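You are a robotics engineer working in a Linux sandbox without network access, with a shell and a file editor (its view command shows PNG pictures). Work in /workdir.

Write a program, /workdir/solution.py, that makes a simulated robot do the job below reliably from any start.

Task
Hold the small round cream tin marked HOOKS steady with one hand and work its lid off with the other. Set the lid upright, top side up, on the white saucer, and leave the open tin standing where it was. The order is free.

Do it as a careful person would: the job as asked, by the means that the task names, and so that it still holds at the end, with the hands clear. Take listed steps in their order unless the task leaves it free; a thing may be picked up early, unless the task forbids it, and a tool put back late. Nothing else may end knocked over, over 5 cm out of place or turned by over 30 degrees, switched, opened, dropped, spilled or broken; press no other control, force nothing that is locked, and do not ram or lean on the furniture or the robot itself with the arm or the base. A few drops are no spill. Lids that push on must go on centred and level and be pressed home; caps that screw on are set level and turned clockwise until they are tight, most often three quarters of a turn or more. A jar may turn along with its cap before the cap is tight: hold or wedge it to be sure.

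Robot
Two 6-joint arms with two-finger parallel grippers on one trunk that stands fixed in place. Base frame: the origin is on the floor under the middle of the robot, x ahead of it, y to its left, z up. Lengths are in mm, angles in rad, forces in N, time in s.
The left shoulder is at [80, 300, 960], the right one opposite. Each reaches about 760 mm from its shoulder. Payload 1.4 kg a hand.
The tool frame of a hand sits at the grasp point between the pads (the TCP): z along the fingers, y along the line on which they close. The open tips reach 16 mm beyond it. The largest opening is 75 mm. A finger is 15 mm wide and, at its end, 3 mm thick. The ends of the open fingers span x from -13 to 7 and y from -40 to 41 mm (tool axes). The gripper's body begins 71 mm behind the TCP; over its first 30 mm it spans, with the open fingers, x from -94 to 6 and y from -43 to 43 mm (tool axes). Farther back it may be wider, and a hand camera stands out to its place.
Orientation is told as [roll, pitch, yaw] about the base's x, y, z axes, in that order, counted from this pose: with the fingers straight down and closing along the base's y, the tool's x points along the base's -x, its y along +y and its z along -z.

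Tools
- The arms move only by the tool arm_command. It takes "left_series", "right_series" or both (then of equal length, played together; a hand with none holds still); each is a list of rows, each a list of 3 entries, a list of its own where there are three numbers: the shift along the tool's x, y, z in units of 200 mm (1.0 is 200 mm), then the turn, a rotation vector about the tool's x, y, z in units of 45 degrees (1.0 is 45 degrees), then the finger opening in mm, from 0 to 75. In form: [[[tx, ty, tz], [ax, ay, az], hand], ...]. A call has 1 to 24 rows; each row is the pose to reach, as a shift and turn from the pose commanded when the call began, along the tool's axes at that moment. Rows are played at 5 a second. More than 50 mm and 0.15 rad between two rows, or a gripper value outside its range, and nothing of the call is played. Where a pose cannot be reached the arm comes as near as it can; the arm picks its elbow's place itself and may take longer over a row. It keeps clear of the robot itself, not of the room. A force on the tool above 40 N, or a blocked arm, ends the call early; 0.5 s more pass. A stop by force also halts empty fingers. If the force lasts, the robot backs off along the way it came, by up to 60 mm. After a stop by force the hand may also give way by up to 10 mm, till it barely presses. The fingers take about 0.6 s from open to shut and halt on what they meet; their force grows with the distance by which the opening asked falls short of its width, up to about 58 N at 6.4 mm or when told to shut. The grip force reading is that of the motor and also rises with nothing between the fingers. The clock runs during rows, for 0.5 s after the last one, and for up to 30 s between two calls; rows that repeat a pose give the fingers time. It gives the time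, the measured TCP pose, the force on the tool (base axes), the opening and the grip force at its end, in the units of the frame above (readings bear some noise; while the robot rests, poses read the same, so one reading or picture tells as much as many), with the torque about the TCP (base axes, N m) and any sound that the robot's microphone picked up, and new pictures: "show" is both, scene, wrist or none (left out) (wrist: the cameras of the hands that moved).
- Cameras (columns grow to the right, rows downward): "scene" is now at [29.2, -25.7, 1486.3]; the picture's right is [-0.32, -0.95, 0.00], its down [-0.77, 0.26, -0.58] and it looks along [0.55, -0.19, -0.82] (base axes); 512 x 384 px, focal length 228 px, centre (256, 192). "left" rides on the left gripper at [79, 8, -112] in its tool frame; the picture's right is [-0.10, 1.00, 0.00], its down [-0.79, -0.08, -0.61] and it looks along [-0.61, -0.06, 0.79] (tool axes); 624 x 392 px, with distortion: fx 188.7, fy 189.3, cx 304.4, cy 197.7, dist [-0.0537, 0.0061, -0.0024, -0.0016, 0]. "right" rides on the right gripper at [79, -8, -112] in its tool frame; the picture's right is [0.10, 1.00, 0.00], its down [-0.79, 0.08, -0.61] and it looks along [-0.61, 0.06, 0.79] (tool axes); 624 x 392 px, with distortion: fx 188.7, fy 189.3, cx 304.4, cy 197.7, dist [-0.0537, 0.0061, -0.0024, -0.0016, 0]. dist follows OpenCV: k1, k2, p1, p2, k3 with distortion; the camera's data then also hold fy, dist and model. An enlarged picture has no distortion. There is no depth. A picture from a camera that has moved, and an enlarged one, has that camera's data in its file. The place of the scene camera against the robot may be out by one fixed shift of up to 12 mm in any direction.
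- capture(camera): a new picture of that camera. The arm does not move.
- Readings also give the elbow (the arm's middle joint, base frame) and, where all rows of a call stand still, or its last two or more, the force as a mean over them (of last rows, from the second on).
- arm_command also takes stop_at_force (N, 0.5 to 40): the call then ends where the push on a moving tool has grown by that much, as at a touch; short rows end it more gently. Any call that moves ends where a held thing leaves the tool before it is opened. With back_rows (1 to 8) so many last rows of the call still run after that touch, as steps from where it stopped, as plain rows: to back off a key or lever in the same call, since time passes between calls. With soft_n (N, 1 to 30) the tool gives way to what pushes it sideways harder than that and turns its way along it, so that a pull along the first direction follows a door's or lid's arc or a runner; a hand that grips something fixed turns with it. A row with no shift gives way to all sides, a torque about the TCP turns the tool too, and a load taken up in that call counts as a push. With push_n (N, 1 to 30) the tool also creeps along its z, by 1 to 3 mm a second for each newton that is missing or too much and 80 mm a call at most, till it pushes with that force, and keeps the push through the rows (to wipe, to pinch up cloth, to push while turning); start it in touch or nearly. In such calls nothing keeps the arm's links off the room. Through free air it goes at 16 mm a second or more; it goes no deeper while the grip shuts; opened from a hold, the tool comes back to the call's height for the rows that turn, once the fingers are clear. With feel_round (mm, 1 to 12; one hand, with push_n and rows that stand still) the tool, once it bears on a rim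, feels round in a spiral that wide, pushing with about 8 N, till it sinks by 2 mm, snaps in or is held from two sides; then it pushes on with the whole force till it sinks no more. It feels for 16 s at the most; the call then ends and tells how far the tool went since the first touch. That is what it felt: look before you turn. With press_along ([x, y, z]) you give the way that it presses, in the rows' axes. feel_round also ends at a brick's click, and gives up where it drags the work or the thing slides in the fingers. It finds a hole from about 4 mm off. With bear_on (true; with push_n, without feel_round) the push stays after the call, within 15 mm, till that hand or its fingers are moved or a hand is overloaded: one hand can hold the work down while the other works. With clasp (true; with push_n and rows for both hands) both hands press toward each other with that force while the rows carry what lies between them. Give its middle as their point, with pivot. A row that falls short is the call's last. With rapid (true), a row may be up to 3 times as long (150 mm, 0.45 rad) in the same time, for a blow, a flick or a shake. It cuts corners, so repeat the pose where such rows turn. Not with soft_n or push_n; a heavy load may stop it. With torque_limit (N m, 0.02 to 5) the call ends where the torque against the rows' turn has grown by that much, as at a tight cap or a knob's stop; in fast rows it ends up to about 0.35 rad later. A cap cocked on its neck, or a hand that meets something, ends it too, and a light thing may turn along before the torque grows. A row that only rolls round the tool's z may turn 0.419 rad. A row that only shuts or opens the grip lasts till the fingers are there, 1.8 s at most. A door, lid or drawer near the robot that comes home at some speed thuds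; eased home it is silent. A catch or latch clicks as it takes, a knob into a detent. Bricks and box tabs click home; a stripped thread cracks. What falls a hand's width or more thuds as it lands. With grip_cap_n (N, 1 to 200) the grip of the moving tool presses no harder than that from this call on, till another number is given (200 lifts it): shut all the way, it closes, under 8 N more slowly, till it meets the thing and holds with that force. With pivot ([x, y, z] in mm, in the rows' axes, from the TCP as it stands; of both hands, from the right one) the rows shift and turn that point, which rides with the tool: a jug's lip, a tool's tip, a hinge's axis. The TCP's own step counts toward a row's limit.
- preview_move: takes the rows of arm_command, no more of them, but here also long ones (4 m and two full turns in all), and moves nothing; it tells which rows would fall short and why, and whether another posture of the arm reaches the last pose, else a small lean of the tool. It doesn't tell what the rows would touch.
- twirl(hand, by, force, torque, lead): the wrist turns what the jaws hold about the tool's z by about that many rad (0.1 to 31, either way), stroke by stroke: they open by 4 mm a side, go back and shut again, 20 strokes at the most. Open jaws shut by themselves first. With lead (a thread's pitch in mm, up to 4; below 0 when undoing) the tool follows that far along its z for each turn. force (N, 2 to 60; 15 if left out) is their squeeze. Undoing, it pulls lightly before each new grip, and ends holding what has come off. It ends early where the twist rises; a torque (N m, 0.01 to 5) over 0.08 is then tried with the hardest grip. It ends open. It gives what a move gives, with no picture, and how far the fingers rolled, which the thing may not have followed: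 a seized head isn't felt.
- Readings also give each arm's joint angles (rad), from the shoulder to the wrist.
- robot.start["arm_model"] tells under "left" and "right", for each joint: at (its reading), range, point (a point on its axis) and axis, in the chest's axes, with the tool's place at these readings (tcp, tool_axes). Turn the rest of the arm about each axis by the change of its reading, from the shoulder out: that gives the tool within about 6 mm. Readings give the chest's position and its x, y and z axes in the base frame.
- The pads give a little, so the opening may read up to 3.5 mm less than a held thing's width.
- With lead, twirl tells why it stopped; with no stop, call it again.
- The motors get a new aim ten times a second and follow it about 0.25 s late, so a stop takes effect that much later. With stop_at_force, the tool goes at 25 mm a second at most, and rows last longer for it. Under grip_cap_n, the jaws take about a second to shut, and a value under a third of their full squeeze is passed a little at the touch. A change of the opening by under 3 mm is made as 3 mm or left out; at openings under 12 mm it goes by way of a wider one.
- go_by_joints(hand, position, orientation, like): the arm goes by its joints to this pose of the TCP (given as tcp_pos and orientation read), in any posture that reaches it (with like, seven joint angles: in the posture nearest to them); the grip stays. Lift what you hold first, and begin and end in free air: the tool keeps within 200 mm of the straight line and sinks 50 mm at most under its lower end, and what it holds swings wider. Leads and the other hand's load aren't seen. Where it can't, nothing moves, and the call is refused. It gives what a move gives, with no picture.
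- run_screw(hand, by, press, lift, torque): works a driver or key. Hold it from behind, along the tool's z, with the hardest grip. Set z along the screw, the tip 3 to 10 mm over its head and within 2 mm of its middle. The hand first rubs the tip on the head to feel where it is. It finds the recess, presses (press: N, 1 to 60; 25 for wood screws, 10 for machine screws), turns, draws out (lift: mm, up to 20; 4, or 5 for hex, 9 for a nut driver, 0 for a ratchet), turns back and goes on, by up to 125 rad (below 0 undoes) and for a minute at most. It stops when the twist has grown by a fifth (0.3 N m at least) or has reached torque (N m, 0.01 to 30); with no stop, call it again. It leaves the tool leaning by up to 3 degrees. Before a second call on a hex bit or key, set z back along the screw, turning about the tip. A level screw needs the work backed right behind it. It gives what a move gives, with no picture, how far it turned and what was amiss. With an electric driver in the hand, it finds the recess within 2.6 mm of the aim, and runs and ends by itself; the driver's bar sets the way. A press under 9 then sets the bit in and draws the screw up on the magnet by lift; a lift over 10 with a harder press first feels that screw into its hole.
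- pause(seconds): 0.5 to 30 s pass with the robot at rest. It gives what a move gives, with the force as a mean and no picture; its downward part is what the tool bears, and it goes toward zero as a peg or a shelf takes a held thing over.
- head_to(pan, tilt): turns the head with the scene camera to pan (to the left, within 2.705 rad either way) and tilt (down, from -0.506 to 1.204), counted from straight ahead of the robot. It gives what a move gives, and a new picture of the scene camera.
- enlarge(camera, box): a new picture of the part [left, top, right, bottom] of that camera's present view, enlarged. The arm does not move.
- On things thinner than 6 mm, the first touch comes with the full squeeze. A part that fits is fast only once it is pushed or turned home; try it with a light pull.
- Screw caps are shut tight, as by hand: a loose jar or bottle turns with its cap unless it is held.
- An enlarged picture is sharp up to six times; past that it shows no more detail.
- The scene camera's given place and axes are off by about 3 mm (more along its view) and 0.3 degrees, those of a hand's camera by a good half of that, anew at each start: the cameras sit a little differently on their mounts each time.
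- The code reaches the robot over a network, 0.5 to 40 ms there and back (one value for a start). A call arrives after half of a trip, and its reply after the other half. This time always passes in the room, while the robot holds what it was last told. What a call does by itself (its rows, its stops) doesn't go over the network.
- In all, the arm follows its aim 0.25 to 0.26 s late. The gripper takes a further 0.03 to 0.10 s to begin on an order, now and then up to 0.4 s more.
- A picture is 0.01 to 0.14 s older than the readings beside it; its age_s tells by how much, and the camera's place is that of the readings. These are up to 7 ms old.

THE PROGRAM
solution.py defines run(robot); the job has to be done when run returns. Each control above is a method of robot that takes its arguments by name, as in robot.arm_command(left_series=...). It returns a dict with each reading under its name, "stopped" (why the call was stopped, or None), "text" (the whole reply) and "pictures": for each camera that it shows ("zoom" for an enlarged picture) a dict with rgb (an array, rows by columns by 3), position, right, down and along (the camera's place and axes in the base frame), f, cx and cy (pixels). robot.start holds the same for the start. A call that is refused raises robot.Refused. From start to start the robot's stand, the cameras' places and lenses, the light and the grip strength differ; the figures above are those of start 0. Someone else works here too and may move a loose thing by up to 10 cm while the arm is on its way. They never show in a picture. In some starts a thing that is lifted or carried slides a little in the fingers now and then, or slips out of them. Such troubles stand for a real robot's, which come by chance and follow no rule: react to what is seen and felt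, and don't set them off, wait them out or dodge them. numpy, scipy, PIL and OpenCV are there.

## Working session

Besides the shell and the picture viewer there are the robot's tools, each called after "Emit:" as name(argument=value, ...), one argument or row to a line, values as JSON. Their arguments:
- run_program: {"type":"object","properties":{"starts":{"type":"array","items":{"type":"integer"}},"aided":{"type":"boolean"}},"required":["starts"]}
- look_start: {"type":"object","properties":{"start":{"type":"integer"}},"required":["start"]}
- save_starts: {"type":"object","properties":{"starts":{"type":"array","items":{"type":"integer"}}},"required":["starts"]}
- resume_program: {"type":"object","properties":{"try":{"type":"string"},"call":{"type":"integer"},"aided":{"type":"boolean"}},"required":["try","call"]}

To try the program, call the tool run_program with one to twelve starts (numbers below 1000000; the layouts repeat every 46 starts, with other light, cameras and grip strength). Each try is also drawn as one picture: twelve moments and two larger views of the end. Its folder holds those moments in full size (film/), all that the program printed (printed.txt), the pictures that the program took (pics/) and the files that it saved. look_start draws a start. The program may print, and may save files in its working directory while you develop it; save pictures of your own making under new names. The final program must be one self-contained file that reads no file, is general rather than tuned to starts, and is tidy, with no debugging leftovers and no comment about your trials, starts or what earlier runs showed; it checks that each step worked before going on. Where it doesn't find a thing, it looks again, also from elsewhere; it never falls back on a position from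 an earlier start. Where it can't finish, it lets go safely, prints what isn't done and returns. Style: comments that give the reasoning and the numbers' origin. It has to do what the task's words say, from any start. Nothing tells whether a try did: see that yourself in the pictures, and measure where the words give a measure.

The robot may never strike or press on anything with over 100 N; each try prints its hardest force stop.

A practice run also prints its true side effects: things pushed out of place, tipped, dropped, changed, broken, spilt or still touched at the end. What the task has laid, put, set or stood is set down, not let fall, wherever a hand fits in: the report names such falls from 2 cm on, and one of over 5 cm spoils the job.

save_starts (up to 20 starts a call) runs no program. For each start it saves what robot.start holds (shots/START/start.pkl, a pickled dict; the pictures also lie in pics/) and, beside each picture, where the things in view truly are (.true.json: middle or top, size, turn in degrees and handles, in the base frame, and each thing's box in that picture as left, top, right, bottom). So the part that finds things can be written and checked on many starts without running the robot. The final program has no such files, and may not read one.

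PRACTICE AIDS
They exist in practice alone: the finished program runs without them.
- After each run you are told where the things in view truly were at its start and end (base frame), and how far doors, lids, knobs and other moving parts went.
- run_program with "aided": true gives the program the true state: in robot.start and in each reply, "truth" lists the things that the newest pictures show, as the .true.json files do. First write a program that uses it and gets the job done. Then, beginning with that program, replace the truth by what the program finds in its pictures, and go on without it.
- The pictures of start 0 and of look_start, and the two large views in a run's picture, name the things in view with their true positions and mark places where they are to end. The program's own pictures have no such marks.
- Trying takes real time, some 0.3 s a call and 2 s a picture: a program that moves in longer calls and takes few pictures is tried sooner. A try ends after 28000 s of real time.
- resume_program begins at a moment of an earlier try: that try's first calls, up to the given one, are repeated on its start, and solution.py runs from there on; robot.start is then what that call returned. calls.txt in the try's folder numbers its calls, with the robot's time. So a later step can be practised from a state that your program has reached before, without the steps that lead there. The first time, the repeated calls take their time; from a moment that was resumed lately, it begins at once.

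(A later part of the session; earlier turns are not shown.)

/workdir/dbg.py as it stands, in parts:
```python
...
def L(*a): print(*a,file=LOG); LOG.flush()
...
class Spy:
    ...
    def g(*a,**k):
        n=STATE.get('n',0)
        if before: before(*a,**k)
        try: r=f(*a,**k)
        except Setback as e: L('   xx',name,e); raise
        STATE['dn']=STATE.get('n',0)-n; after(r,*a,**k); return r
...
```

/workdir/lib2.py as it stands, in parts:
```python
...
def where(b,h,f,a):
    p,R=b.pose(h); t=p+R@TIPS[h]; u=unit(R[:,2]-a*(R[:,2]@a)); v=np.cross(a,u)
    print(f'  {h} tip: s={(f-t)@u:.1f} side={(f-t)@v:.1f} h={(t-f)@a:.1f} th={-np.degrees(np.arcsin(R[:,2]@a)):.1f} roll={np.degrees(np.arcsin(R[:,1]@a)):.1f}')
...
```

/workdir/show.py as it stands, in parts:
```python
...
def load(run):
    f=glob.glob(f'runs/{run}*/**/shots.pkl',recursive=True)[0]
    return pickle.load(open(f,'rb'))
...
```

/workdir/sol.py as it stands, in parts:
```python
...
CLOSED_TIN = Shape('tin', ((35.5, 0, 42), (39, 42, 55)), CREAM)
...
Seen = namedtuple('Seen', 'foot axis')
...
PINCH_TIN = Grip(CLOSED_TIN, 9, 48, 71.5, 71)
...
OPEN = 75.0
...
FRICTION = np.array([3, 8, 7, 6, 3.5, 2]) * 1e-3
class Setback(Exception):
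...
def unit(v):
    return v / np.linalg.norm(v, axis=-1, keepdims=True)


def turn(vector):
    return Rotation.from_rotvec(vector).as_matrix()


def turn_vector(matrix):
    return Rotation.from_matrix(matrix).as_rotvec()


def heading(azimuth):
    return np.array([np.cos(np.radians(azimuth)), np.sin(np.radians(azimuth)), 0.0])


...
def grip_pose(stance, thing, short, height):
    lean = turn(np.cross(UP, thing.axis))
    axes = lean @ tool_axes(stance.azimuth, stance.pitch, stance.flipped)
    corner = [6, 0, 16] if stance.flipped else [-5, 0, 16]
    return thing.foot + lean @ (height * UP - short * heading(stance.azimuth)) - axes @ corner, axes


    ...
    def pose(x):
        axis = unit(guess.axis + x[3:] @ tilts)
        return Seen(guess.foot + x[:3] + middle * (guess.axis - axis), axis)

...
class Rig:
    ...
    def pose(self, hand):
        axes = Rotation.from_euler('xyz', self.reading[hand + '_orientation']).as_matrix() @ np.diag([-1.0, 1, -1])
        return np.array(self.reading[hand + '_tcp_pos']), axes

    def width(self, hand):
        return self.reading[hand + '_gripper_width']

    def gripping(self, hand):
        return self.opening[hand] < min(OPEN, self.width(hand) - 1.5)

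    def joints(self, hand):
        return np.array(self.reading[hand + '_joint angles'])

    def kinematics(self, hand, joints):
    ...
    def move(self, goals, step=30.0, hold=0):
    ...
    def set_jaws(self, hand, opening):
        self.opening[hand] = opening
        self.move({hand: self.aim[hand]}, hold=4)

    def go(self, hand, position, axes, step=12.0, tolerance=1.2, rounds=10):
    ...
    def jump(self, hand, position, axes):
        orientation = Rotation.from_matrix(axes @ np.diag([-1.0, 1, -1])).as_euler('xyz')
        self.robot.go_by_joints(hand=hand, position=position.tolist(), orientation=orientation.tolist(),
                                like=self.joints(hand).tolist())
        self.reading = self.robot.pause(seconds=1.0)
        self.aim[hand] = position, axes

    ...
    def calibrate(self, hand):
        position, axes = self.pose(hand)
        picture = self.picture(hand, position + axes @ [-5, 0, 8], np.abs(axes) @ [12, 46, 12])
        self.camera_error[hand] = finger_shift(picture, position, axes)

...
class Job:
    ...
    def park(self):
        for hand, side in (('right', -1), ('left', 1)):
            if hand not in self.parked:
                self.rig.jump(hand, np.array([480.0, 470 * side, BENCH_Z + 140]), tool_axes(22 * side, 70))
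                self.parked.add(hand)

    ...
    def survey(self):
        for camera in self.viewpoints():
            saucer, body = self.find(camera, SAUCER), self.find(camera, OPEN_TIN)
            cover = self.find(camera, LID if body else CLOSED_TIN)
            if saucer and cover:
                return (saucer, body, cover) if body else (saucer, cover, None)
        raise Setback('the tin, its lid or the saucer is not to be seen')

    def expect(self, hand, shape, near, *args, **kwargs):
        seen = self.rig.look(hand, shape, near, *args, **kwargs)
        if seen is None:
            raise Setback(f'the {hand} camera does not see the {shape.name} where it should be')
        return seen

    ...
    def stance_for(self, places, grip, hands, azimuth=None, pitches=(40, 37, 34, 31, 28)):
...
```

```bash
cd /workdir && cut -c1-215 runs/021_start1/log.txt | sed -n 8,100p | grep -v '  mv ' | sed 's/ saucer\[.*//; s/in lid\[[^]]*\]y[-0-9]*t[0-9]*//' | head -75
```

```text
  look 10 scene OPEN_TIN [799.8 194.6 878.2] sc=0.38 NONE | tin[ 670. -100.  886.]y-90t0
  look 12 scene #1 CLOSED_TIN [ 671.6 -103.2  862. ] ax[ 0.2 -0.1] q=0.88 sc=0.74  | tin[ 670. -100.  886.]y-90t0
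FETCH_TIN 12 6.6 []
TAKE 12 6.6 [(18, 40)]
  jump 14 r p=[ 575.5 -134.3  974.5] p-aim=[ 1.4  1.  -2. ] rot=[0.1 0.3 0. ] F=[3.2 1.1 1.5] w=75.0 g=0.1
  look 15 right #2 CLOSED_TIN [676.3 -97.7 869.2] ax[-2.6  1.7] q=0.95 sc=0.59  | tin[ 670. -100.  886.]y-90t0 
  go 17 13.4 n=2 err=[-0.1 -0.   1.3] [ 0.  -0.2 -0. ] r p=[ 597.  -119.5  947.5] p-aim=[-3.  -2.6  0.2] rot=[ 0.2  0.5 -0.2] F=[-4.6 -2.  -0.8] w=75.0 g=0.1
  look 18 right #3 CLOSED_TIN [674.8 -95.7 868.9] ax[-2.5  2. ] q=0.86 sc=0.74  | tin[ 670. -100.  886.]y-90t0 
  go 20 15.6 n=2 err=[0.8 0.4 0.1] [-0.1 -0.1  0. ] r p=[ 629.3 -107.8  922.8] p-aim=[-1.4 -2.2  3.5] rot=[ 0.3 -0.1 -0.2] F=[-5.  -1.5  0.3] w=75.0 g=0.1
  look 21 right #4 CLOSED_TIN [673.8 -96.1 868.4] ax[-2.7  2. ] q=0.90 sc=0.69  | tin[ 670. -100.  886.]y-90t0 
  go 26 19.8 n=5 err=[-2.  -0.2 -1.1] [-0.2  0.6  0.1] r p=[ 650.  -101.5  923.1] p-aim=[ 6.4  1.  18.7] rot=[ 1.1 -2.6 -0.2] F=[-4.7 -1.4 -0.2] w=75.0 g=0.1
  jaws 27 r p=[ 648.5 -101.2  921.8] p-aim=[ 4.9  1.3 17.4] rot=[ 0.9 -2.2 -0.1] F=[-2.5 -0.8  1.9] w=71.4 g=1.9
  SQ right CLOSED_TIN False 71.4
  jaws 28 r p=[ 648.  -101.1  920.4] p-aim=[ 4.4  1.4 16. ] rot=[ 0.9 -2.1 -0.2] F=[-1.5 -1.6  1.6] w=75.0 g=0.1
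  go 30 24.5 n=2 err=[0.4 1.2 1.5] [ 0.1 -0.1  0.2] r p=[ 628.5 -109.   920.8] p-aim=[ -1.6  -2.4 -11.7] rot=[-0.6  1.2 -0.3] F=[ 2.7  0.6 -1.6] w=75.0 g=0.0
  look 31 right #5 CLOSED_TIN [680.8 -93.8 869.7] ax[-2.7  1.9] q=0.92 sc=0.67  | tin[677. -97. 886.]y-87t0 
  go 33 26.8 n=2 err=[-0.8  0.3 -1. ] [ 0.1 -0.1  0.1] r p=[634.8 -97.5 924.2] p-aim=[ 0.3 -1.9  4.6] rot=[ 0.1 -0.4  0.2] F=[-6.8 -3.8 -0.9] w=75.0 g=0.1
  look 34 right #6 CLOSED_TIN [679.6 -93.7 868.2] ax[-2.2  2. ] q=0.93 sc=0.65  | tin[677. -97. 886.]y-87t0 
  go 36 28.8 n=2 err=[-0.9 -0.4  0.4] [-0.1 -0.2  0.1] r p=[654.2 -94.4 921.4] p-aim=[-0.1  0.8  5.5] rot=[ 0.1 -0.6 -0.4] F=[-1.9  0.3  0.6] w=75.0 g=0.2
  jaws 37 r p=[654.2 -94.1 921.5] p-aim=[-0.1  1.1  5.6] rot=[ 0.2 -0.6 -0.1] F=[-0.4  0.2  0.5] w=73.2 g=12.4
  jaws 38 r p=[654.2 -94.1 921.5] p-aim=[-0.1  1.1  5.6] rot=[ 0.2 -0.6 -0.1] F=[-1.6  0.   0. ] w=73.2 g=54.5
  SQ right CLOSED_TIN True 73.2
  look 39 right #7 CLOSED_TIN [682.3 -93.  868. ] ax[-2.1  1.9] q=0.89 sc=0.66  | tin[679. -93. 886.]y-86t0 
  held right s=10.8 side=-0.3 h=48.0 th=40.1 roll=0.1 w=73.2
LIFT 39 32.0 []
  go 41 34.4 n=2 err=[ 1.1 -0.6  3.4] [ 0.2 -0.5 -0. ] r p=[653.1 -93.5 940.1] p-aim=[ -4.2  -0.9 -11.6] rot=[-0.7  1.8  0. ] F=[ 4.5  2.1 -0.3] w=73.2 g=54.3
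  go 44 39.0 n=3 err=[1.3 1.  1.5] [ 0.2 -0.4  0.1] r p=[515.6  18.  942. ] p-aim=[ -4.6  -4.4 -19.8] rot=[-1.7  2.7  0.3] F=[-1.5 -2.1 -3.3] w=73.2 g=54.4
SET_DOWN 44 39.0 [(7, 40)]
  look 45 right #8 CLOSED_TIN [543.9  19.1 888.3] ax[-1.7  1.9] q=0.84 sc=0.66  | tin[542.  14. 905.]y-87t1 
  held right s=11.4 side=-0.3 h=48.0 th=40.1 roll=0.0 w=73.2
  go 46 40.9 n=1 err=[ 1.3  1.3 -2.4] [ 0.1 -0.3 -0. ] r p=[515.   17.6 933.8] p-aim=[-1.3 -1.3  2.4] rot=[-0.1  0.3  0. ] F=[1.1 0.4 0.8] w=73.2 g=53.9
LOWER 46 40.9 []
RELEASE 52 45.2 []
  jaws 54 r p=[518.5  19.8 921.8] p-aim=[ 0.  -0.4  0.7] rot=[ 0.1 -0.1 -0. ] F=[ 0.6  1.8 -0.3] w=75.0 g=0.2
  look 57 right #9 CLOSED_TIN [548.   24.  868.6] ax[-1.6  1.4] q=0.87 sc=0.68  | tin[546.  17. 886.]y-87t0 
PARK 57 50.6 []
  jump 59 r p=[ 479.1 -471.7 1003.3] p-aim=[-0.9 -1.7  3.3] rot=[-0.6 -0.4 -0.7] F=[-5.4  2.1 -1.6] w=75.0 g=0.1
  look 62 scene #10 SAUCER [ 618.1 -297.4  877. ] ax[-0.4  0.3] q=0.88 sc=0.89  | tin[546.  17. 886.]y-87t0
  look 63 scene OPEN_TIN [799.8 194.6 878.2] sc=0.38 NONE | tin[546.  17. 886.]y-87t0
  look 65 scene #11 CLOSED_TIN [546.7  14.2 862. ] ax[ 0.2 -0.2] q=0.79 sc=0.75  | tin[546.  17. 886.]y-87t0
OPEN_TIN 65 55.0 []
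TAKE 65 55.0 [(-90, 53)]
  jump 67 l p=[548.5 111.6 962.2] p-aim=[ 0.3 -0.3  5.4] rot=[ 0.3 -1.2 -0.1] F=[ 1.3 -0.2  1.7] w=75.0 g=0.0
  look 68 left #12 CLOSED_TIN [549.1  18.4 868.3] ax[0.2 2.8] q=0.86 sc=0.70  | tin[546.  17. 886.]y-87t0 
  go 70 61.9 n=2 err=[-0.7 -0.5  0.5] [ 0.   0.1 -0.1] l p=[549.9  92.7 914.9] p-aim=[2.2 0.4 8.6] rot=[-0.8 -0.9  0. ] F=[-1.5  0.6  0.9] w=75.0 g=0.1
  look 71 left #13 CLOSED_TIN [547.6  17.2 867.3] ax[0.  2.7] q=0.79 sc=0.76  | tin[546.  17. 886.]y-87t0 
  go 73 64.2 n=2 err=[0.6 0.4 1.6] [-0.1 -0.  -0.1] l p=[547.   54.3 887.6] p-aim=[0.8 0.6 5.9] rot=[-0.4 -0.7 -0. ] F=[-0.8  0.6  0.7] w=75.0 g=0.0
  look 74 left #14 TIN_TOP [546.7  18.6 866.2] ax[0.  2.7] q=0.96 sc=0.89  | tin[546.  17. 886.]y-87t0 
  go 78 67.7 n=4 err=[ 0.6  0.6 -0. ] [-0.1 -0.1  0.1] l p=[546.1  35.4 888.1] p-aim=[-2.9  1.9 -5.3] rot=[-0.   1.2 -0.1] F=[-3.9  1.1 -1.7] w=75.0 g=0.1
  jaws 79 l p=[546.8  35.4 888.7] p-aim=[-2.2  1.9 -4.7] rot=[ 0.1  1.  -0.2] F=[ 0.6  0.  -0.1] w=67.0 g=32.1
  jaws 80 l p=[546.8  35.3 888.7] p-aim=[-2.2  1.8 -4.7] rot=[ 0.1  0.9 -0.1] F=[-0.3  1.  -0.4] w=66.6 g=52.1
  SQ left CLOSED_TIN True 66.6
  look 81 left #15 TIN_TOP [546.   18.4 866.7] ax[0.  2.7] q=0.75 sc=0.83  | tin[545.  17. 886.]y-87t0 
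  held left s=1.5 side=-0.8 h=13.5 th=53.3 roll=-0.2 w=66.6
TAKE 81 70.9 [(80, 40)]
  jump 83 r p=[531.2 -87.7 981.2] p-aim=[1.1 1.  4.7] rot=[ 0.3 -0.6 -0. ] F=[0.8 0.5 0.8] w=75.0 g=0.2
  look 84 right #16 CLOSED_TIN [567.9 -25.9 852.1] ax[0. 0.] q=0.00 sc=0.29 NONE | tin[541. -66. 886.]y-92t0 
   xx take the right camera does not see the tin where it should be
   xx open_tin the right camera does not see the tin where it should be
LET_GO 84 73.7 []
RELEASE 84 73.7 []
   !! 85 75.0 stopped in row 1 (left hand): the held thing left the tool; the commanded pose is now the measured one ['stopped in row 1 (left hand): the held thing left the tool; the commanded pose is now the measur
   xx move a move ended early (stopped in row 1 (left hand): the held thing left the tool; the commanded pose is now the measured one)
   xx release a move ended early (stopped in row 1 (left hand): the held thing left the tool; the commanded pose is now the measured one)
   xx let_go a move ended early (stopped in row 1 (left hand): the held thing left the tool; the commanded pose is now the measured one)
Traceback (most recent call last):
  File "solution.py", line 646, in run
    if not self.next_step():
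           ~~~~~~~~~~~~~~^^
  File "solution.py", line 629, in next_step
    self.open_tin(tin, saucer)
    ~~~~~~~~~~~~~^^^^^^^^^^^^^
  File "solution.py", line 685, in g
    try: r=f(*a,**k)
           ~^^^^^^^^
```

```bash
cd /workdir && f(){ cut -c1-235 runs/021_start$1/log.txt | sed 's/ saucer\[.*//; s/in lid\(\[[^]]*\]\)y[-0-9]*t\([0-9]*\)/L\1t\2/; s/rot=\[[^]]*\] //g' ; }; echo ==4; f 4 | awk '/^OPEN_TIN/{p=1} p' | grep -v '^  go\|File\|^    [a-z~]\|^      ' | head -40; f 4 | grep '    mv' | tail -8; echo ==7; f 7 | awk '/^OPEN_TIN/{p=1} p' | grep -v '^  File\|^    [a-z~]\|^      ' | head -32
```

```text
==4
OPEN_TIN 68 57.5 []
TAKE 68 57.5 [(-90, 53)]
  jump 70 l p=[548.8 118.6 959.7] p-aim=[-0.8 -0.2  2.9] F=[-5.  -0.6 -0.7] w=74.9 g=0.0
  look 71 left #12 CLOSED_TIN [542.5  19.  849.9] ax[ 1.3 -1.1] q=0.75 sc=0.75  | tin[545.  20. 886.]y-87t0 L[545.  20. 908.]t0
  look 74 left #13 CLOSED_TIN [542.1  15.9 850.6] ax[ 0.9 -1.1] q=0.68 sc=0.75  | tin[545.  20. 886.]y-87t0 L[545.  20. 908.]t0
  look 77 left #14 TIN_TOP [543.7  15.9 851.3] ax[ 0.8 -1.1] q=0.88 sc=0.88  | tin[545.  20. 886.]y-87t0 L[545.  20. 908.]t0
  jaws 81 l p=[544.7  30.9 874.4] p-aim=[-0.   1.   5.2] F=[-6.5  2.  -0.1] w=65.4 g=17.7
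  jaws 82 l p=[544.8  30.8 874.4] p-aim=[0.1 0.9 5.2] F=[-0.8  0.7  0.7] w=64.6 g=49.7
  SQ left CLOSED_TIN True 64.6
  look 83 left #15 TIN_TOP [542.4   9.7 852.7] ax[ 0.8 -1.1] q=0.71 sc=0.81  | tin[544.  14. 886.]y-76t0 L[544.  14. 908.]t0
  held left s=7.1 side=-2.1 h=12.1 th=53.4 roll=-0.0 w=64.6
TAKE 83 73.5 [(80, 40)]
  jump 85 r p=[532.1 -81.  980.8] p-aim=[0.6 0.7 4.3] F=[-2.2  0.2  0.5] w=74.9 g=0.0
  look 86 right #16 CLOSED_TIN [546.2  18.9 865.9] ax[-1.6 -1.8] q=0.82 sc=0.67  | tin[544.  14. 886.]y-76t0 L[544.  14. 908.]t0
  look 88 right #17 CLOSED_TIN [544.7  18.5 863.7] ax[-1.6 -1.5] q=0.75 sc=0.72  | tin[544.  14. 886.]y-76t0 L[544.  14. 908.]t0
  look 91 right #18 CLOSED_TIN [544.4  18.5 865.1] ax[-1.5 -1.5] q=0.82 sc=0.70  | tin[544.  14. 886.]y-76t0 L[544.  14. 908.]t0
  jaws 97 r p=[539.9  -7.8 920.3] p-aim=[ 7.6 -7.5 17.9] F=[-0.5 -4.3  4.4] w=74.1 g=18.4
  jaws 98 r p=[540.1  -8.3 920.7] p-aim=[ 7.8 -8.  18.3] F=[-1.1 -4.2  3.3] w=71.4 g=30.3
  SQ right CLOSED_TIN True 71.4
  look 99 right #19 CLOSED_TIN [546.2  22.4 864.3] ax[-1.3 -1.4] q=0.82 sc=0.65  | tin[546.  17. 886.]y-76t0 L[546.  17. 908.]t0
  held right s=14.1 side=0.6 h=50.9 th=39.6 roll=-0.2 w=71.4
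PULL_LID 99 88.7 []
   !! 107 95.8 stopped in row 1 (right hand): the held thing left the tool; the commanded pose is now the measured one ['stopped in row 1 (right hand): the held thing left the tool; the commanded pose is now the measured one']
   xx move a move ended early (stopped in row 1 (right hand): the held thing left the tool; the commanded pose is now the measured one)
   xx pull_lid a move ended early (stopped in row 1 (right hand): the held thing left the tool; the commanded pose is now the measured one)
   xx open_tin a move ended early (stopped in row 1 (right hand): the held thing left the tool; the commanded pose is now the measured one)
LET_GO 107 95.8 []
RELEASE 107 95.8 []
   !! 108 96.2 stopped in row 1 (right hand): the held thing left the tool; the commanded pose is now the measured one ['stopped in row 1 (right hand): the held thing left the tool; the commanded pose is now the measured one']
   xx move a move ended early (stopped in row 1 (right hand): the held thing left the tool; the commanded pose is now the measured one)
   xx release a move ended early (stopped in row 1 (right hand): the held thing left the tool; the commanded pose is now the measured one)
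   xx let_go a move ended early (stopped in row 1 (right hand): the held thing left the tool; the commanded pose is now the measured one)
Traceback (most recent call last):
<run_path>.Setback: a move ended early (stopped in row 1 (right hand): the held thing left the tool; the commanded pose is now the measured one)

During handling of the above exception, another exception occurred:

Traceback (most recent call last):
<run_path>.Setback: a move ended early (stopped in row 1 (right hand): the held thing left the tool; the commanded pose is now the measured one)
    mv 55 r p=[520.2  17.2 914.9] p-aim=[ 7.3  2.8 15.2] F=[1.6 1.9 2.9] w=71.4 g=53.6
    mv 100 l p=[546.6  34.1 874.1] p-aim=[ 1.9  4.2 11.9] F=[1.8 2.7 3.9] w=64.6 g=49.7 | r p=[540.2  -9.1 921. ] p-aim=[ 7.9 -8.8 11.6] F=[-6.5 -6.   0. ] w=71.1 g=27.5
    mv 101 l p=[547.   33.4 873.6] p-aim=[ 2.1  3.4 18.4] F=[3.1 1.8 6.5] w=64.6 g=49.9 | r p=[540.1  -9.8 921.9] p-aim=[  7.9 -10.1   5.5] F=[-3.  -3.9 -0.4] w=70.7 g=25.2
    mv 102 l p=[547.2  32.9 873.3] p-aim=[ 2.5  2.3 25.1] F=[-5.7  4.1  5.7] w=64.6 g=49.6 | r p=[540.2 -10.2 922.4] p-aim=[  8.  -11.7  -1. ] F=[-5.1 -3.4 -0.7] w=70.7 g=24.7
    mv 103 l p=[547.4  33.  872.6] p-aim=[ 3.   1.3 31.4] F=[1.4 3.  9. ] w=64.6 g=49.9 | r p=[540.2 -10.4 923.5] p-aim=[  8.1 -13.5  -6.9] F=[-4.3 -3.4 -1.6] w=70.3 g=23.4
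    mv 104 l p=[547.5  32.9 872.3] p-aim=[ 3.6  0.3 38.1] F=[-1.3  3.9  8.1] w=64.6 g=49.7 | r p=[539.9 -11.7 924.5] p-aim=[  7.9 -16.4 -12.9] F=[ 2.9 -1.2 -2.1] w=69.5 g=19.3
    mv 105 l p=[547.8  32.3 872.1] p-aim=[ 4.4 -1.4 44.9] F=[-13.4   6.1   7.6] w=64.6 g=49.4 | r p=[540.3 -12.2 924.6] p-aim=[  8.1 -19.7 -19.8] F=[ 1.  -2.9 -2.5] w=69.5 g=19.2
    mv 106 l p=[548.1  32.1 872. ] p-aim=[ 5.5 -3.1 51.8] F=[ 1.7  3.9 12.2] w=64.6 g=49.5 | r p=[540.6 -12.3 925.1] p-aim=[  8.6 -22.9 -26.3] F=[ 4.9 -1.4 -1.9] w=69.5 g=18.8
==7
OPEN_TIN 98 85.5 []
TAKE 98 85.5 [(-90, 53)]
  jump 100 l p=[552.7 103.7 962. ] p-aim=[-0.3 -0.1  5.2] F=[-3.7 -0.5  0.5] w=75.2 g=0.1
  look 101 left #16 CLOSED_TIN [545.   13.2 854.1] ax[-1.8 -0.6] q=0.74 sc=0.70  | tin[547.  15. 886.]y-84t0 L[547.  15. 908.]t0
  go 102 92.2 n=1 err=[-1.5 -1.6  3.2] [ 0.5 -0.7  0.2] l p=[544.9  85.7 902.3] p-aim=[ 1.5  1.6 -3.2] F=[8.8 0.1 0.1] w=75.2 g=0.1
  look 103 left #17 CLOSED_TIN [542.    9.7 855.8] ax[-2.1 -0.6] q=0.78 sc=0.72  | tin[547.  15. 886.]y-84t0 L[547.  15. 908.]t0
  go 105 94.5 n=2 err=[-0.1  0.4  3. ] [ 0.1 -0.1 -0.2] l p=[541.2  45.5 876.8] p-aim=[3.2 0.5 8.5] F=[5.9 2.  3.8] w=74.8 g=0.1
  look 106 left #18 TIN_TOP [542.9   9.4 857.1] ax[-2.2 -0.5] q=0.92 sc=0.79  | tin[547.  15. 886.]y-84t0 L[547.  15. 908.]t0
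  go 108 96.6 n=2 err=[-1.  -0.1 -0.5] [-0.1  0.2 -0.2] l p=[543.   25.7 880.4] p-aim=[2.6 0.8 7.2] F=[-3.4  0.8  1.6] w=75.2 g=0.0
  jaws 109 l p=[543.1  25.6 880.4] p-aim=[2.7 0.7 7.2] F=[-3.6  1.6  1. ] w=63.6 g=3.5
  SQ left CLOSED_TIN False 63.6
  jaws 110 l p=[543.   25.5 880.3] p-aim=[2.6 0.6 7.1] F=[-3.6  1.5  0.9] w=74.4 g=0.1
  go 111 101.0 n=1 err=[-2.3  0.6  2. ] [-0.4 -0.1  0.2] l p=[544.3  45.  879.1] p-aim=[ 2.3 -0.6 -2. ] F=[ 2.3 -1.8 -0.3] w=74.4 g=0.0
  look 112 left #19 TIN_TOP [544.6   6.4 857.7] ax[-2.2 -0.5] q=0.96 sc=0.86  | tin[547.  10. 886.]y-90t0 L[547.  10. 908.]t0
  go 113 103.0 n=1 err=[ 0.3  1.2 -2.9] [-0.4  0.4  0.2] l p=[550.4  40.8 884.9] p-aim=[-0.3 -1.2  2.9] F=[-11.    1.3   0.3] w=74.4 g=0.1
  look 114 left #20 TIN_TOP [544.5   7.3 857. ] ax[-2.2 -0.5] q=0.90 sc=0.86  | tin[547.  10. 886.]y-90t0 L[547.  10. 908.]t0
  go 119 107.5 n=5 err=[ 0.9  0.2 -1.5] [ 0.  -0.1 -0. ] l p=[545.9  23.  881.4] p-aim=[-1.   1.   1.8] F=[-6.8  2.2 -0.1] w=74.4 g=0.1
   !! 120 109.3 stopped in row 4 (left hand): the held thing left the tool; the commanded pose is now the measured one ['stopped in row 4 (left hand): the held thing left the tool; the commanded pose is now the measured one']
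   xx move a move ended early (stopped in row 4 (left hand): the held thing left the tool; the commanded pose is now the measured one)
   xx set_jaws a move ended early (stopped in row 4 (left hand): the held thing left the tool; the commanded pose is now the measured one)
   xx squeeze a move ended early (stopped in row 4 (left hand): the held thing left the tool; the commanded pose is now the measured one)
   xx take a move ended early (stopped in row 4 (left hand): the held thing left the tool; the commanded pose is now the measured one)
   xx open_tin a move ended early (stopped in row 4 (left hand): the held thing left the tool; the commanded pose is now the measured one)
LET_GO 120 109.3 []
RELEASE 120 109.3 []
  jaws 122 l p=[547.9  23.7 883.6] p-aim=[ 0.1  0.3 -0.1] F=[-0.1  1.7 -0.1] w=75.2 g=0.1
   !! 124 114.3 None ['left hand out of reach, approached as far as the arm can: row 2 (row 2: joint 4 at its end (1 is at the shoulder); short by 9.0 mm and 0.017 rad)']
   xx move a move ended early (out of reach)
   xx release a move ended early (out of reach)
   xx let_go a move ended early (out of reach)
Traceback (most recent call last):
<run_path>.Setback: a move ended early (stopped in row 4 (left hand): the held thing left the tool; the commanded pose is now the measured one)
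```

```bash
cd /workdir && f(){ cut -c1-235 runs/021_start$1/log.txt | sed 's/ saucer\[.*//; s/in lid\(\[[^]]*\]\)y[-0-9]*t\([0-9]*\)/L\1t\2/; s/rot=\[[^]]*\] //g' ; }; f 5 | awk '/^PULL_LID/{p=1} p' | grep -v '^  File\|^      ' | head -48; python3 -c "
import json,glob
t=json.load(open(glob.glob('shots/0/*/*scene*.true.json')[0] if glob.glob('shots/0/*/*scene*.true.json') else glob.glob('shots/0/*scene*.true.json')[0]))
print([x for x in (t if isinstance(t,list) else t.get('things',t)) if 'tin' in x['name'] or 'sauc' in x['name']])"
```

```text
PULL_LID 96 84.2 []
    mv 97 l p=[552.2  40.9 888.6] p-aim=[1.1 1.4 8. ] F=[3.7 0.  3.4] w=66.0 g=53.3 | r p=[542.2  -4.5 923.2] p-aim=[ 3.3 -6.9  7.9] F=[-7.4 -4.8 -0.7] w=73.5 g=53.2
    mv 98 l p=[552.6  39.3 888.5] p-aim=[ 1.5 -0.2 14.9] F=[5.9 0.3 4.1] w=66.0 g=54.2 | r p=[542.   -6.1 924.3] p-aim=[ 3.  -8.6  2. ] F=[-8.7 -4.6 -1.9] w=73.2 g=52.1
    mv 99 l p=[552.7  39.2 888.3] p-aim=[ 2.  -1.5 21.7] F=[4.4 0.6 4.9] w=66.0 g=54.4 | r p=[541.9  -6.2 924.8] p-aim=[  2.5 -10.1  -4.5] F=[-8.9 -6.3 -2.8] w=73.2 g=52.0
    mv 100 l p=[552.9  39.3 887.5] p-aim=[ 2.6 -2.8 27.9] F=[3.6 1.4 5.5] w=66.0 g=53.6 | r p=[542.   -6.4 925.3] p-aim=[  2.2 -11.7 -11. ] F=[-4.3 -2.7 -2.4] w=73.2 g=51.5
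    mv 101 l p=[552.8  39.3 887.1] p-aim=[ 3.  -4.1 34.5] F=[-4.8  2.7  6.8] w=66.0 g=53.8 | r p=[541.9  -6.6 925.7] p-aim=[  1.8 -13.5 -17.6] F=[-10.4  -5.   -3.7] w=73.2 g=51.4
    mv 102 l p=[552.5  39.1 886.8] p-aim=[ 3.2 -5.6 41.2] F=[-4.6  2.8  6. ] w=66.0 g=53.8 | r p=[541.8  -6.9 926.1] p-aim=[  1.3 -15.6 -24.2] F=[-4.9 -1.9 -3.9] w=73.2 g=51.1
    mv 103 l p=[552.9  38.6 886.5] p-aim=[ 3.8 -7.5 47.9] F=[1.5 1.5 9. ] w=66.0 g=53.7 | r p=[542.1  -7.3 926.2] p-aim=[  1.1 -18.  -31.1] F=[-13.7  -5.2  -8. ] w=73.0 g=50.8
    mv 104 l p=[553.2  39.2 885.6] p-aim=[ 4.7 -8.7 54. ] F=[-6.6  3.   9. ] w=66.0 g=54.2 | r p=[542.4  -7.1 926.7] p-aim=[  1.2 -20.1 -37.6] F=[-8.2 -4.6 -7.2] w=73.0 g=50.9
    mv 105 l p=[553.6  39.1 885.3] p-aim=[  5.9 -10.2  60.7] F=[-1.4  2.4 11.8] w=66.0 g=54.1 | r p=[542.7  -7.2 927. ] p-aim=[  1.5 -22.4 -44.3] F=[-5.3 -3.1 -7.1] w=73.0 g=50.9
    mv 106 l p=[553.8  38.6 884.9] p-aim=[  7.2 -12.1  67.3] F=[-3.9  3.8 13.3] w=66.0 g=53.2 | r p=[543.   -7.5 927.4] p-aim=[  2.  -24.9 -50.9] F=[-2.1 -4.5 -7.9] w=73.0 g=51.2
    mv 107 l p=[554.1  38.6 884.5] p-aim=[  8.8 -14.   73.9] F=[ 2.   3.  15.9] w=66.0 g=54.0 | r p=[543.1  -7.5 927.9] p-aim=[  2.6 -27.4 -57.4] F=[ 8.9 -1.6 -6.1] w=73.0 g=50.6
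   !! 108 93.1 None ['heard: pop']
    mv 108 l p=[555.3  39.2 883.6] p-aim=[ 11.5 -15.2  80. ] F=[ 2.   4.1 14.2] w=65.8 g=52.6 | r p=[544.    6.2 964.4] p-aim=[  4.1 -16.2 -27.9] F=[ 5.7 -0.9  1. ] w=73.0 g=50.7
    mv 109 l p=[551.4  41.5 889.9] p-aim=[-0.8  0.6  0.9] F=[-5.6 -0.2  0.4] w=65.8 g=52.8 | r p=[540.   -4.  972.1] p-aim=[-2.4  0.4  2.3] F=[-9.8 -2.5 -2.2] w=73.2 g=50.9
  look 110 right #20 LID [547.1  31.2 963.1] ax[ 0.6 -2.7] q=0.33 sc=0.45  | tin[549.  22. 887.]y-78t2 L[546.  25. 954.]t17
  held right s=19.8 side=-1.0 h=4.5 th=38.6 roll=0.2 w=73.2
LAY_LID 111 97.6 []
   !! 112 100.8 stopped in row 11 (right hand): the held thing left the tool; the commanded pose is now the measured one ['stopped in row 11 (right hand): the held thing left the tool; the commanded pose is now the measured one']
   xx move a move ended early (stopped in row 11 (right hand): the held thing left the tool; the commanded pose is now the measured one)
   xx go a move ended early (stopped in row 11 (right hand): the held thing left the tool; the commanded pose is now the measured one)
   xx lay_lid a move ended early (stopped in row 11 (right hand): the held thing left the tool; the commanded pose is now the measured one)
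   xx open_tin a move ended early (stopped in row 11 (right hand): the held thing left the tool; the commanded pose is now the measured one)
LET_GO 112 100.8 []
RELEASE 112 100.8 []
  jaws 114 r p=[ 550.7 -215.3  925.3] p-aim=[ 0.  -0.2  0.1] F=[-0.4  0.9  0.4] w=75.0 g=0.0
LOWER 116 106.0 []
    mv 117 l p=[552.5  42.  889.2] p-aim=[0.3 1.1 4.2] F=[ 3.2 -0.8  0.8] w=65.8 g=52.2
    mv 118 l p=[553.3  41.8 888.8] p-aim=[1.6 0.7 7.8] F=[ 0.8 -0.5  2.4] w=65.8 g=52.4
    mv 119 l p=[553.6  41.7 888.4] p-aim=[ 3.   0.2 11.4] F=[-0.7 -0.6  2. ] w=65.8 g=52.3
    mv 120 l p=[553.3  40.4 887.5] p-aim=[ 4.1 -1.6 14.5] F=[-10.9   1.6   1.4] w=65.8 g=51.5
    mv 121 l p=[553.7  40.9 887.4] p-aim=[ 5.6 -2.6 18.4] F=[-6.4  0.4  1. ] w=65.8 g=52.4
    mv 122 l p=[553.6  40.7 887. ] p-aim=[ 6.9 -4.  22. ] F=[-12.9   2.    2.5] w=65.8 g=51.6
    mv 123 l p=[553.8  40.8 887. ] p-aim=[ 8.5 -5.1 26. ] F=[5.5 0.4 4. ] w=65.8 g=51.7
RELEASE 123 111.1 []
  jaws 125 l p=[554.2  41.5 888.4] p-aim=[0.4 0.7 1.4] F=[ 1.2 -0.6 -0.2] w=75.0 g=0.1
PARK 127 117.2 []
  jump 129 r p=[ 478.8 -469.2 1002.9] p-aim=[-1.2  0.8  2.9] F=[-5.6  2.  -3.3] w=75.0 g=0.0
  jump 131 l p=[482.7 470.  995.8] p-aim=[ 2.7  0.  -4.2] F=[5.6 2.3 2.7] w=75.0 g=0.0
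  look 134 scene #21 SAUCER [ 627.8 -251.8  875.8] ax[ 0.  -0.1] q=0.90 sc=0.77  | tin[551.  20. 886.]y-78t0
  look 136 scene #22 OPEN_TIN [555.1  16.6 866.4] ax[0.2 0. ] q=0.94 sc=0.82  | tin[551.  20. 886.]y-78t0
  look 138 scene #23 LID [ 615.9 -150.4  876.4] ax[-0.   0.1] q=0.47 sc=0.63  | tin[551.  20. 886.]y-78t0
MOVE_LID 138 123.8 []
TAKE 138 123.8 [(14, 40)]
  jump 140 r p=[ 531.2 -178.5  953.8] p-aim=[ 1.4  1.7 -2.7] F=[4.4 0.8 1.2] w=75.0 g=0.0
  look 141 right #24 LID [ 655.1 -119.3  844.8] ax[0. 0.] q=0.00 sc=0.45 NONE | tin[551.  20. 886.]y-78t0 L[ 616. -147.  874.]t12
   xx take the right camera does not see the lid where it should be
   xx move_lid the right camera does not see the lid where it should be
[{'name': 'tin', 'centre': [670.0, 0.0, 886.0], 'size': [71.0, 71.0, 51.0], 'yaw': -90.0, 'tilt': 0, 'foot_top_z': [860.0, 911.0], 'box': [183, 150, 204, 164]}, {'name': 'pink-rimmed saucer', 'centre': [630.0, -200.0, 868.0], 'size': [139.0, 139.0, 16.0], 'yaw': -90.0, 'tilt': 0, 'foot_top_z': [860.0, 875.0], 'box': [230, 136, 267, 163]}, {'name': 'tin lid', 'centre': [670.0, 0.0, 908.0], 'size': [78.0, 78.0, 13.0], 'yaw': -90.0, 'tilt': 0, 'foot_top_z': [902.0, 915.0], 'box': [180, 138, 203, 156]}]
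```

View /workdir/runs/021_start1/film.png

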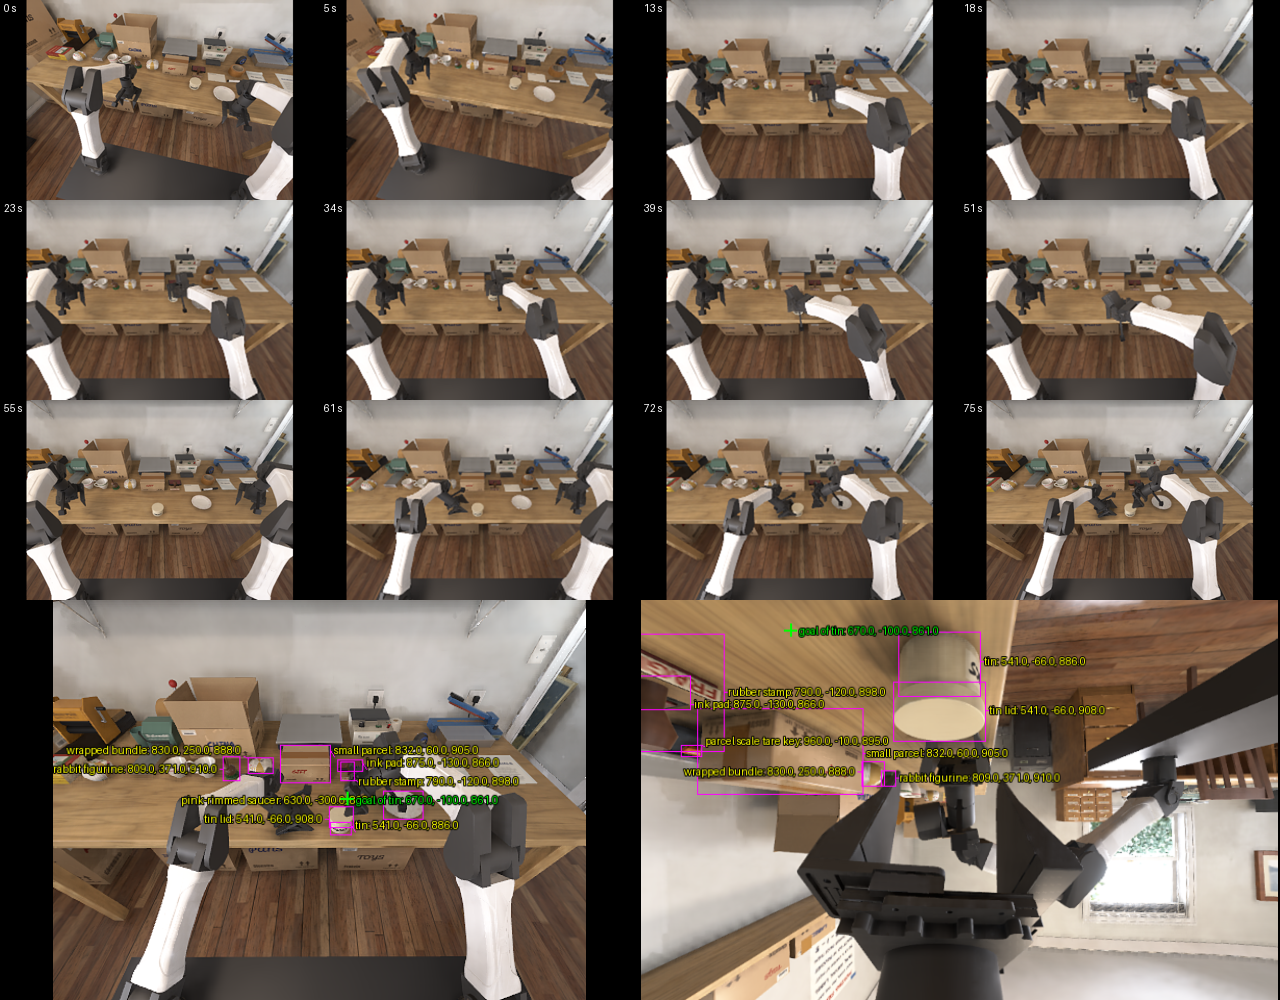

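```bash
cd /workdir && cat > expC.py <<'E'

def TT():
    t=[t for t in STATE['truth'] if t['name']=='tin'][0]; return np.array(t['centre'][:2]),t['yaw']
def G(rig,h,thing):
    p,R=rig.pose(h); t=p+R@([6,0,16] if R[2,0]>0 else [-5,0,16]); f,a=thing; u=unit(R[:,2]-a*(R[:,2]@a))
    return np.array([(f-t)@u,(f-t)@np.cross(a,u),(t-f)@a])
def nudge(rig,hand,position,axes,last):
    now,now_axes=rig.pose(hand); error=np.r_[position-now,turn_vector(axes@now_axes.T)]
    aim,aim_axes=rig.aim[hand]; q=rig.joints(hand); J=rig.kinematics(hand,q)[2]
    missing=np.linalg.solve(J,error); lead=np.linalg.solve(J,np.r_[aim-now,turn_vector(aim_axes@now_axes.T)])
    matters=np.abs(missing)*np.maximum(np.linalg.norm(J[:3],axis=0),100)>0.5
    kick=matters&(np.sign(missing)*lead<0.5*FRICTION)
    lead=np.where(kick,np.sign(missing)*0.7*FRICTION,lead)
    c=J@(missing+lead); rig.move({hand:(now+c[:3],turn(c[3:])@now_axes)})
def exp(self):
    rig=self.rig; self.park(); rig.calibrate('right'); h='right'; saucer,thing,_=self.survey()
    base=self.stance_for([thing],PINCH_TIN,['right'],pitches=[37,34]); rig.jump(h,*grip_pose(base,thing,93,110)); thing=self.expect(h,CLOSED_TIN,thing,(45,45,30),.1)
    rig.go(h,*grip_pose(base,thing,68,76),tolerance=4); thing=self.expect(h,CLOSED_TIN,thing,lean=.1); home=thing
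    for d in (0,4,8,12,16,20,24):
      try:
        st_=base._replace(azimuth=base.azimuth-12+d)
        rig.go(h,*grip_pose(st_,thing,28,48),tolerance=2); thing=self.expect(h,CLOSED_TIN,thing); p0,y0=TT(); t0=thing; tr=[]
        for s in (22,17,14,11,8,5):
            nudge(rig,h,*grip_pose(st_,t0,s,48),None)
            if s<=17:
                thing=self.expect(h,CLOSED_TIN,thing); g=G(rig,h,thing); tr.append(f"{g[0]:.1f}/{g[1]:.1f}/{g[2]:.0f}m{np.linalg.norm(TT()[0]-p0):.0f}")
        y1=TT()[1]; out=[]
        rig.set_jaws(h,71.5); out.append((rig.width(h),rig.reading[h+'_grasp_force']))
        if rig.width(h)>71.8:
            rig.set_jaws(h,rig.width(h)-7); out.append((rig.width(h),rig.reading[h+'_grasp_force']))
        thing=self.expect(h,CLOSED_TIN,thing,(20,20,6))
        L('RES',f"ph {(st_.azimuth-y1)%22.5:4.1f}",' '.join(tr),out,f"s={G(rig,h,thing)[0]:.1f} dyaw {y1-y0:.0f} {TT()[1]-y1:.0f}")
        if rig.gripping(h) and len(out)>1:
            p,R=rig.pose(h); rig.go(h,p+(home.foot-thing.foot)*[1,1,0]-15*heading(base.azimuth),R,6,4,2); thing=self.expect(h,CLOSED_TIN,Seen(thing.foot+rig.pose(h)[0]-p,thing.axis))
            rig.move({h:rig.pose(h)})
        rig.set_jaws(h,OPEN)
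      except Setback as e:
        L('RES setback',e); rig.opening[h]=OPEN; rig.move({h:rig.aim[h]},hold=4); thing=self.expect(h,CLOSED_TIN,thing,(28,28,6))
Job.run=exp
E
cat sol.py dbg.py expC.py > solution.py
```

```text
(no output)
```

Emit:
run_program(
  starts=[1,2,4,7],
  aided=true,
)

```text
start 1: the program ran to its end; ended at 107 s after 157 calls; force stops 0; side effects: none; picture: runs/022_start1/film.png
truly, at the start (base frame, mm): tin middle [670.0, -100.0, 886.0], turned -90.0 degrees; pink-rimmed saucer middle [630.0, -300.0, 868.0], turned -90.0 degrees; tin lid middle [670.0, -100.0, 908.0], turned -90.0 degrees; marker pen middle [780.0, -410.0, 869.0], turned -82.0 degrees; contents card middle [805.0, -270.0, 860.0], turned -90.0 degrees; rabbit figurine middle [809.0, 371.0, 910.0], turned 160.0 degrees; rubber stamp middle [790.0, -120.0, 898.0], turned -90.0 degrees; wrapped bundle middle [830.0, 250.0, 888.0], turned -80.0 degrees
truly, at the end (base frame, mm): tin middle [658.0, -104.0, 886.0], turned -92.0 degrees; tin lid middle [658.0, -104.0, 908.0], turned -92.0 degrees; rubber stamp middle [790.0, -120.0, 898.0], turned -90.0 degrees; pink-rimmed saucer middle [630.0, -300.0, 868.0], turned -90.0 degrees; contents card middle [805.0, -270.0, 860.0], turned -90.0 degrees; ink pad middle [875.0, -130.0, 866.0], turned -90.0 degrees; small parcel middle [832.0, 60.0, 905.0], turned -90.0 degrees; marker pen middle [780.0, -410.0, 869.0], turned -82.0 degrees; teacup middle [811.0, 481.0, 891.0], turned 110.0 degrees; rabbit figurine middle [809.0, 371.0, 910.0], turned 160.0 degrees; teacup middle [819.0, 579.0, 891.0], turned -70.0 degrees; packing tape roll middle [890.0, -420.0, 884.0], turned -90.0 degrees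; wrapped bundle middle [830.0, 250.0, 888.0], turned -80.0 degrees; label dial middle [1072.0, -198.0, 955.0], turned to 0.0 degrees (shut 0.0, open 180.0)
truly, parts that move: parcel scale tare key slides from 0 (shut) to 3 (open) mm: -0 at the start, -0 to -0 on the way, -0 at the end; label dial turns from 0 (shut) to 180 (open) degrees: 0 at the start, 0 to 0 on the way, 0 at the end

start 2: the program ran to its end; ended at 93 s after 136 calls; force stops 0; side effects: none; picture: runs/022_start2/film.png
truly, at the start (base frame, mm): tin middle [670.0, -50.0, 886.0], turned -90.0 degrees; pink-rimmed saucer middle [630.0, -250.0, 868.0], turned -90.0 degrees; tin lid middle [670.0, -50.0, 908.0], turned -90.0 degrees; marker pen middle [780.0, -360.0, 869.0], turned -82.0 degrees; contents card middle [805.0, -220.0, 860.0], turned -90.0 degrees; rabbit figurine middle [809.0, 421.0, 910.0], turned 160.0 degrees; wrapped bundle middle [830.0, 300.0, 888.0], turned -80.0 degrees
truly, at the end (base frame, mm): tin middle [741.0, -20.0, 886.0], turned 156.0 degrees; tin lid middle [741.0, -20.0, 908.0], turned 156.0 degrees; rubber stamp middle [790.0, -70.0, 898.0], turned -91.0 degrees; pink-rimmed saucer middle [630.0, -250.0, 868.0], turned -90.0 degrees; contents card middle [805.0, -220.0, 860.0], turned -90.0 degrees; ink pad middle [875.0, -80.0, 866.0], turned -90.0 degrees; small parcel middle [832.0, 110.0, 905.0], turned -90.0 degrees; marker pen middle [780.0, -360.0, 869.0], turned -82.0 degrees; parcel scale tare key middle [960.0, 40.0, 895.0], slid to -0.0 (shut 0.0, open 3.0); rabbit figurine middle [809.0, 421.0, 910.0], turned 160.0 degrees; teacup middle [811.0, 531.0, 891.0], turned 110.0 degrees; packing tape roll middle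 [890.0, -370.0, 884.0], turned -90.0 degrees; teacup middle [819.0, 629.0, 891.0], turned -70.0 degrees; wrapped bundle middle [830.0, 300.0, 888.0], turned -80.0 degrees; label dial middle [1072.0, -148.0, 955.0], turned to 0.0 degrees (shut 0.0, open 180.0); label printer print key middle [1060.0, -225.0, 951.0], slid to -0.0 (shut 0.0, open 3.0)
truly, parts that move: parcel scale tare key slides from 0 (shut) to 3 (open) mm: -0 at the start, -0 to -0 on the way, -0 at the end; label dial turns from 0 (shut) to 180 (open) degrees: 0 at the start, 0 to 0 on the way, 0 at the end; label printer print key slides from 0 (shut) to 3 (open) mm: -0 at the start, -0 to -0 on the way, -0 at the end; label printer switch turns from 0 (shut) to 50 (open) degrees: -0 at the start, -0 to -0 on the way, -0 at the end
EXC Setback('the right camera does not see the tin where it should be')

start 4: the program ran to its end; ended at 113 s after 162 calls; force stops 0; side effects: none; picture: runs/022_start4/film.png
truly, at the start (base frame, mm): tin middle [670.0, -100.0, 886.0], turned -90.0 degrees; pink-rimmed saucer middle [630.0, -300.0, 868.0], turned -90.0 degrees; tin lid middle [670.0, -100.0, 908.0], turned -90.0 degrees; marker pen middle [780.0, -410.0, 869.0], turned -82.0 degrees; contents card middle [805.0, -270.0, 860.0], turned -90.0 degrees; rabbit figurine middle [809.0, 371.0, 910.0], turned 160.0 degrees; rubber stamp middle [790.0, -120.0, 898.0], turned -90.0 degrees; wrapped bundle middle [830.0, 250.0, 888.0], turned -80.0 degrees
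truly, at the end (base frame, mm): tin middle [656.0, -100.0, 886.0], turned -69.0 degrees; tin lid middle [656.0, -100.0, 908.0], turned -69.0 degrees; rubber stamp middle [790.0, -120.0, 898.0], turned -90.0 degrees; pink-rimmed saucer middle [630.0, -300.0, 868.0], turned -90.0 degrees; contents card middle [805.0, -270.0, 860.0], turned -90.0 degrees; ink pad middle [875.0, -130.0, 866.0], turned -90.0 degrees; small parcel middle [832.0, 60.0, 905.0], turned -90.0 degrees; marker pen middle [780.0, -410.0, 869.0], turned -82.0 degrees; teacup middle [811.0, 481.0, 891.0], turned 110.0 degrees; rabbit figurine middle [809.0, 371.0, 910.0], turned 160.0 degrees; teacup middle [819.0, 579.0, 891.0], turned -70.0 degrees; packing tape roll middle [890.0, -420.0, 884.0], turned -90.0 degrees; wrapped bundle middle [830.0, 250.0, 888.0], turned -80.0 degrees
truly, parts that move: parcel scale tare key slides from 0 (shut) to 3 (open) mm: -0 at the start, -0 to -0 on the way, -0 at the end; label dial turns from 0 (shut) to 180 (open) degrees: 0 at the start, 0 to 0 on the way, 0 at the end; label printer print key slides from 0 (shut) to 3 (open) mm: -0 at the start, -0 to -0 on the way, -0 at the end

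start 7: the program ran to its end; ended at 120 s after 163 calls; force stops 0; side effects: none; picture: runs/022_start7/film.png
truly, at the start (base frame, mm): tin middle [670.0, -100.0, 886.0], turned -90.0 degrees; pink-rimmed saucer middle [630.0, -300.0, 868.0], turned -90.0 degrees; tin lid middle [670.0, -100.0, 908.0], turned -90.0 degrees; marker pen middle [780.0, -410.0, 869.0], turned -82.0 degrees; contents card middle [805.0, -270.0, 860.0], turned -90.0 degrees; rabbit figurine middle [809.0, 371.0, 910.0], turned 160.0 degrees; rubber stamp middle [790.0, -120.0, 898.0], turned -90.0 degrees; wrapped bundle middle [830.0, 250.0, 888.0], turned -80.0 degrees
truly, at the end (base frame, mm): tin middle [680.0, -94.0, 886.0], turned -73.0 degrees; tin lid middle [680.0, -94.0, 908.0], turned -73.0 degrees; rubber stamp middle [790.0, -120.0, 898.0], turned -90.0 degrees; pink-rimmed saucer middle [630.0, -300.0, 868.0], turned -90.0 degrees; contents card middle [805.0, -270.0, 860.0], turned -90.0 degrees; ink pad middle [875.0, -130.0, 866.0], turned -90.0 degrees; small parcel middle [832.0, 60.0, 905.0], turned -90.0 degrees; marker pen middle [780.0, -410.0, 869.0], turned -82.0 degrees; teacup middle [811.0, 481.0, 891.0], turned 110.0 degrees; rabbit figurine middle [809.0, 371.0, 910.0], turned 160.0 degrees; teacup middle [819.0, 579.0, 891.0], turned -70.0 degrees; packing tape roll middle [890.0, -420.0, 884.0], turned -90.0 degrees; wrapped bundle middle [830.0, 250.0, 888.0], turned -80.0 degrees; label dial middle [1072.0, -198.0, 955.0], turned to 0.0 degrees (shut 0.0, open 180.0); label printer print key middle [1060.0, -275.0, 951.0], slid to -0.0 (shut 0.0, open 3.0)
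truly, parts that move: parcel scale tare key slides from 0 (shut) to 3 (open) mm: -0 at the start, -0 to -0 on the way, -0 at the end; label dial turns from 0 (shut) to 180 (open) degrees: 0 at the start, 0 to 0 on the way, 0 at the end; label printer print key slides from 0 (shut) to 3 (open) mm: -0 at the start, -0 to -0 on the way, -0 at the end
```

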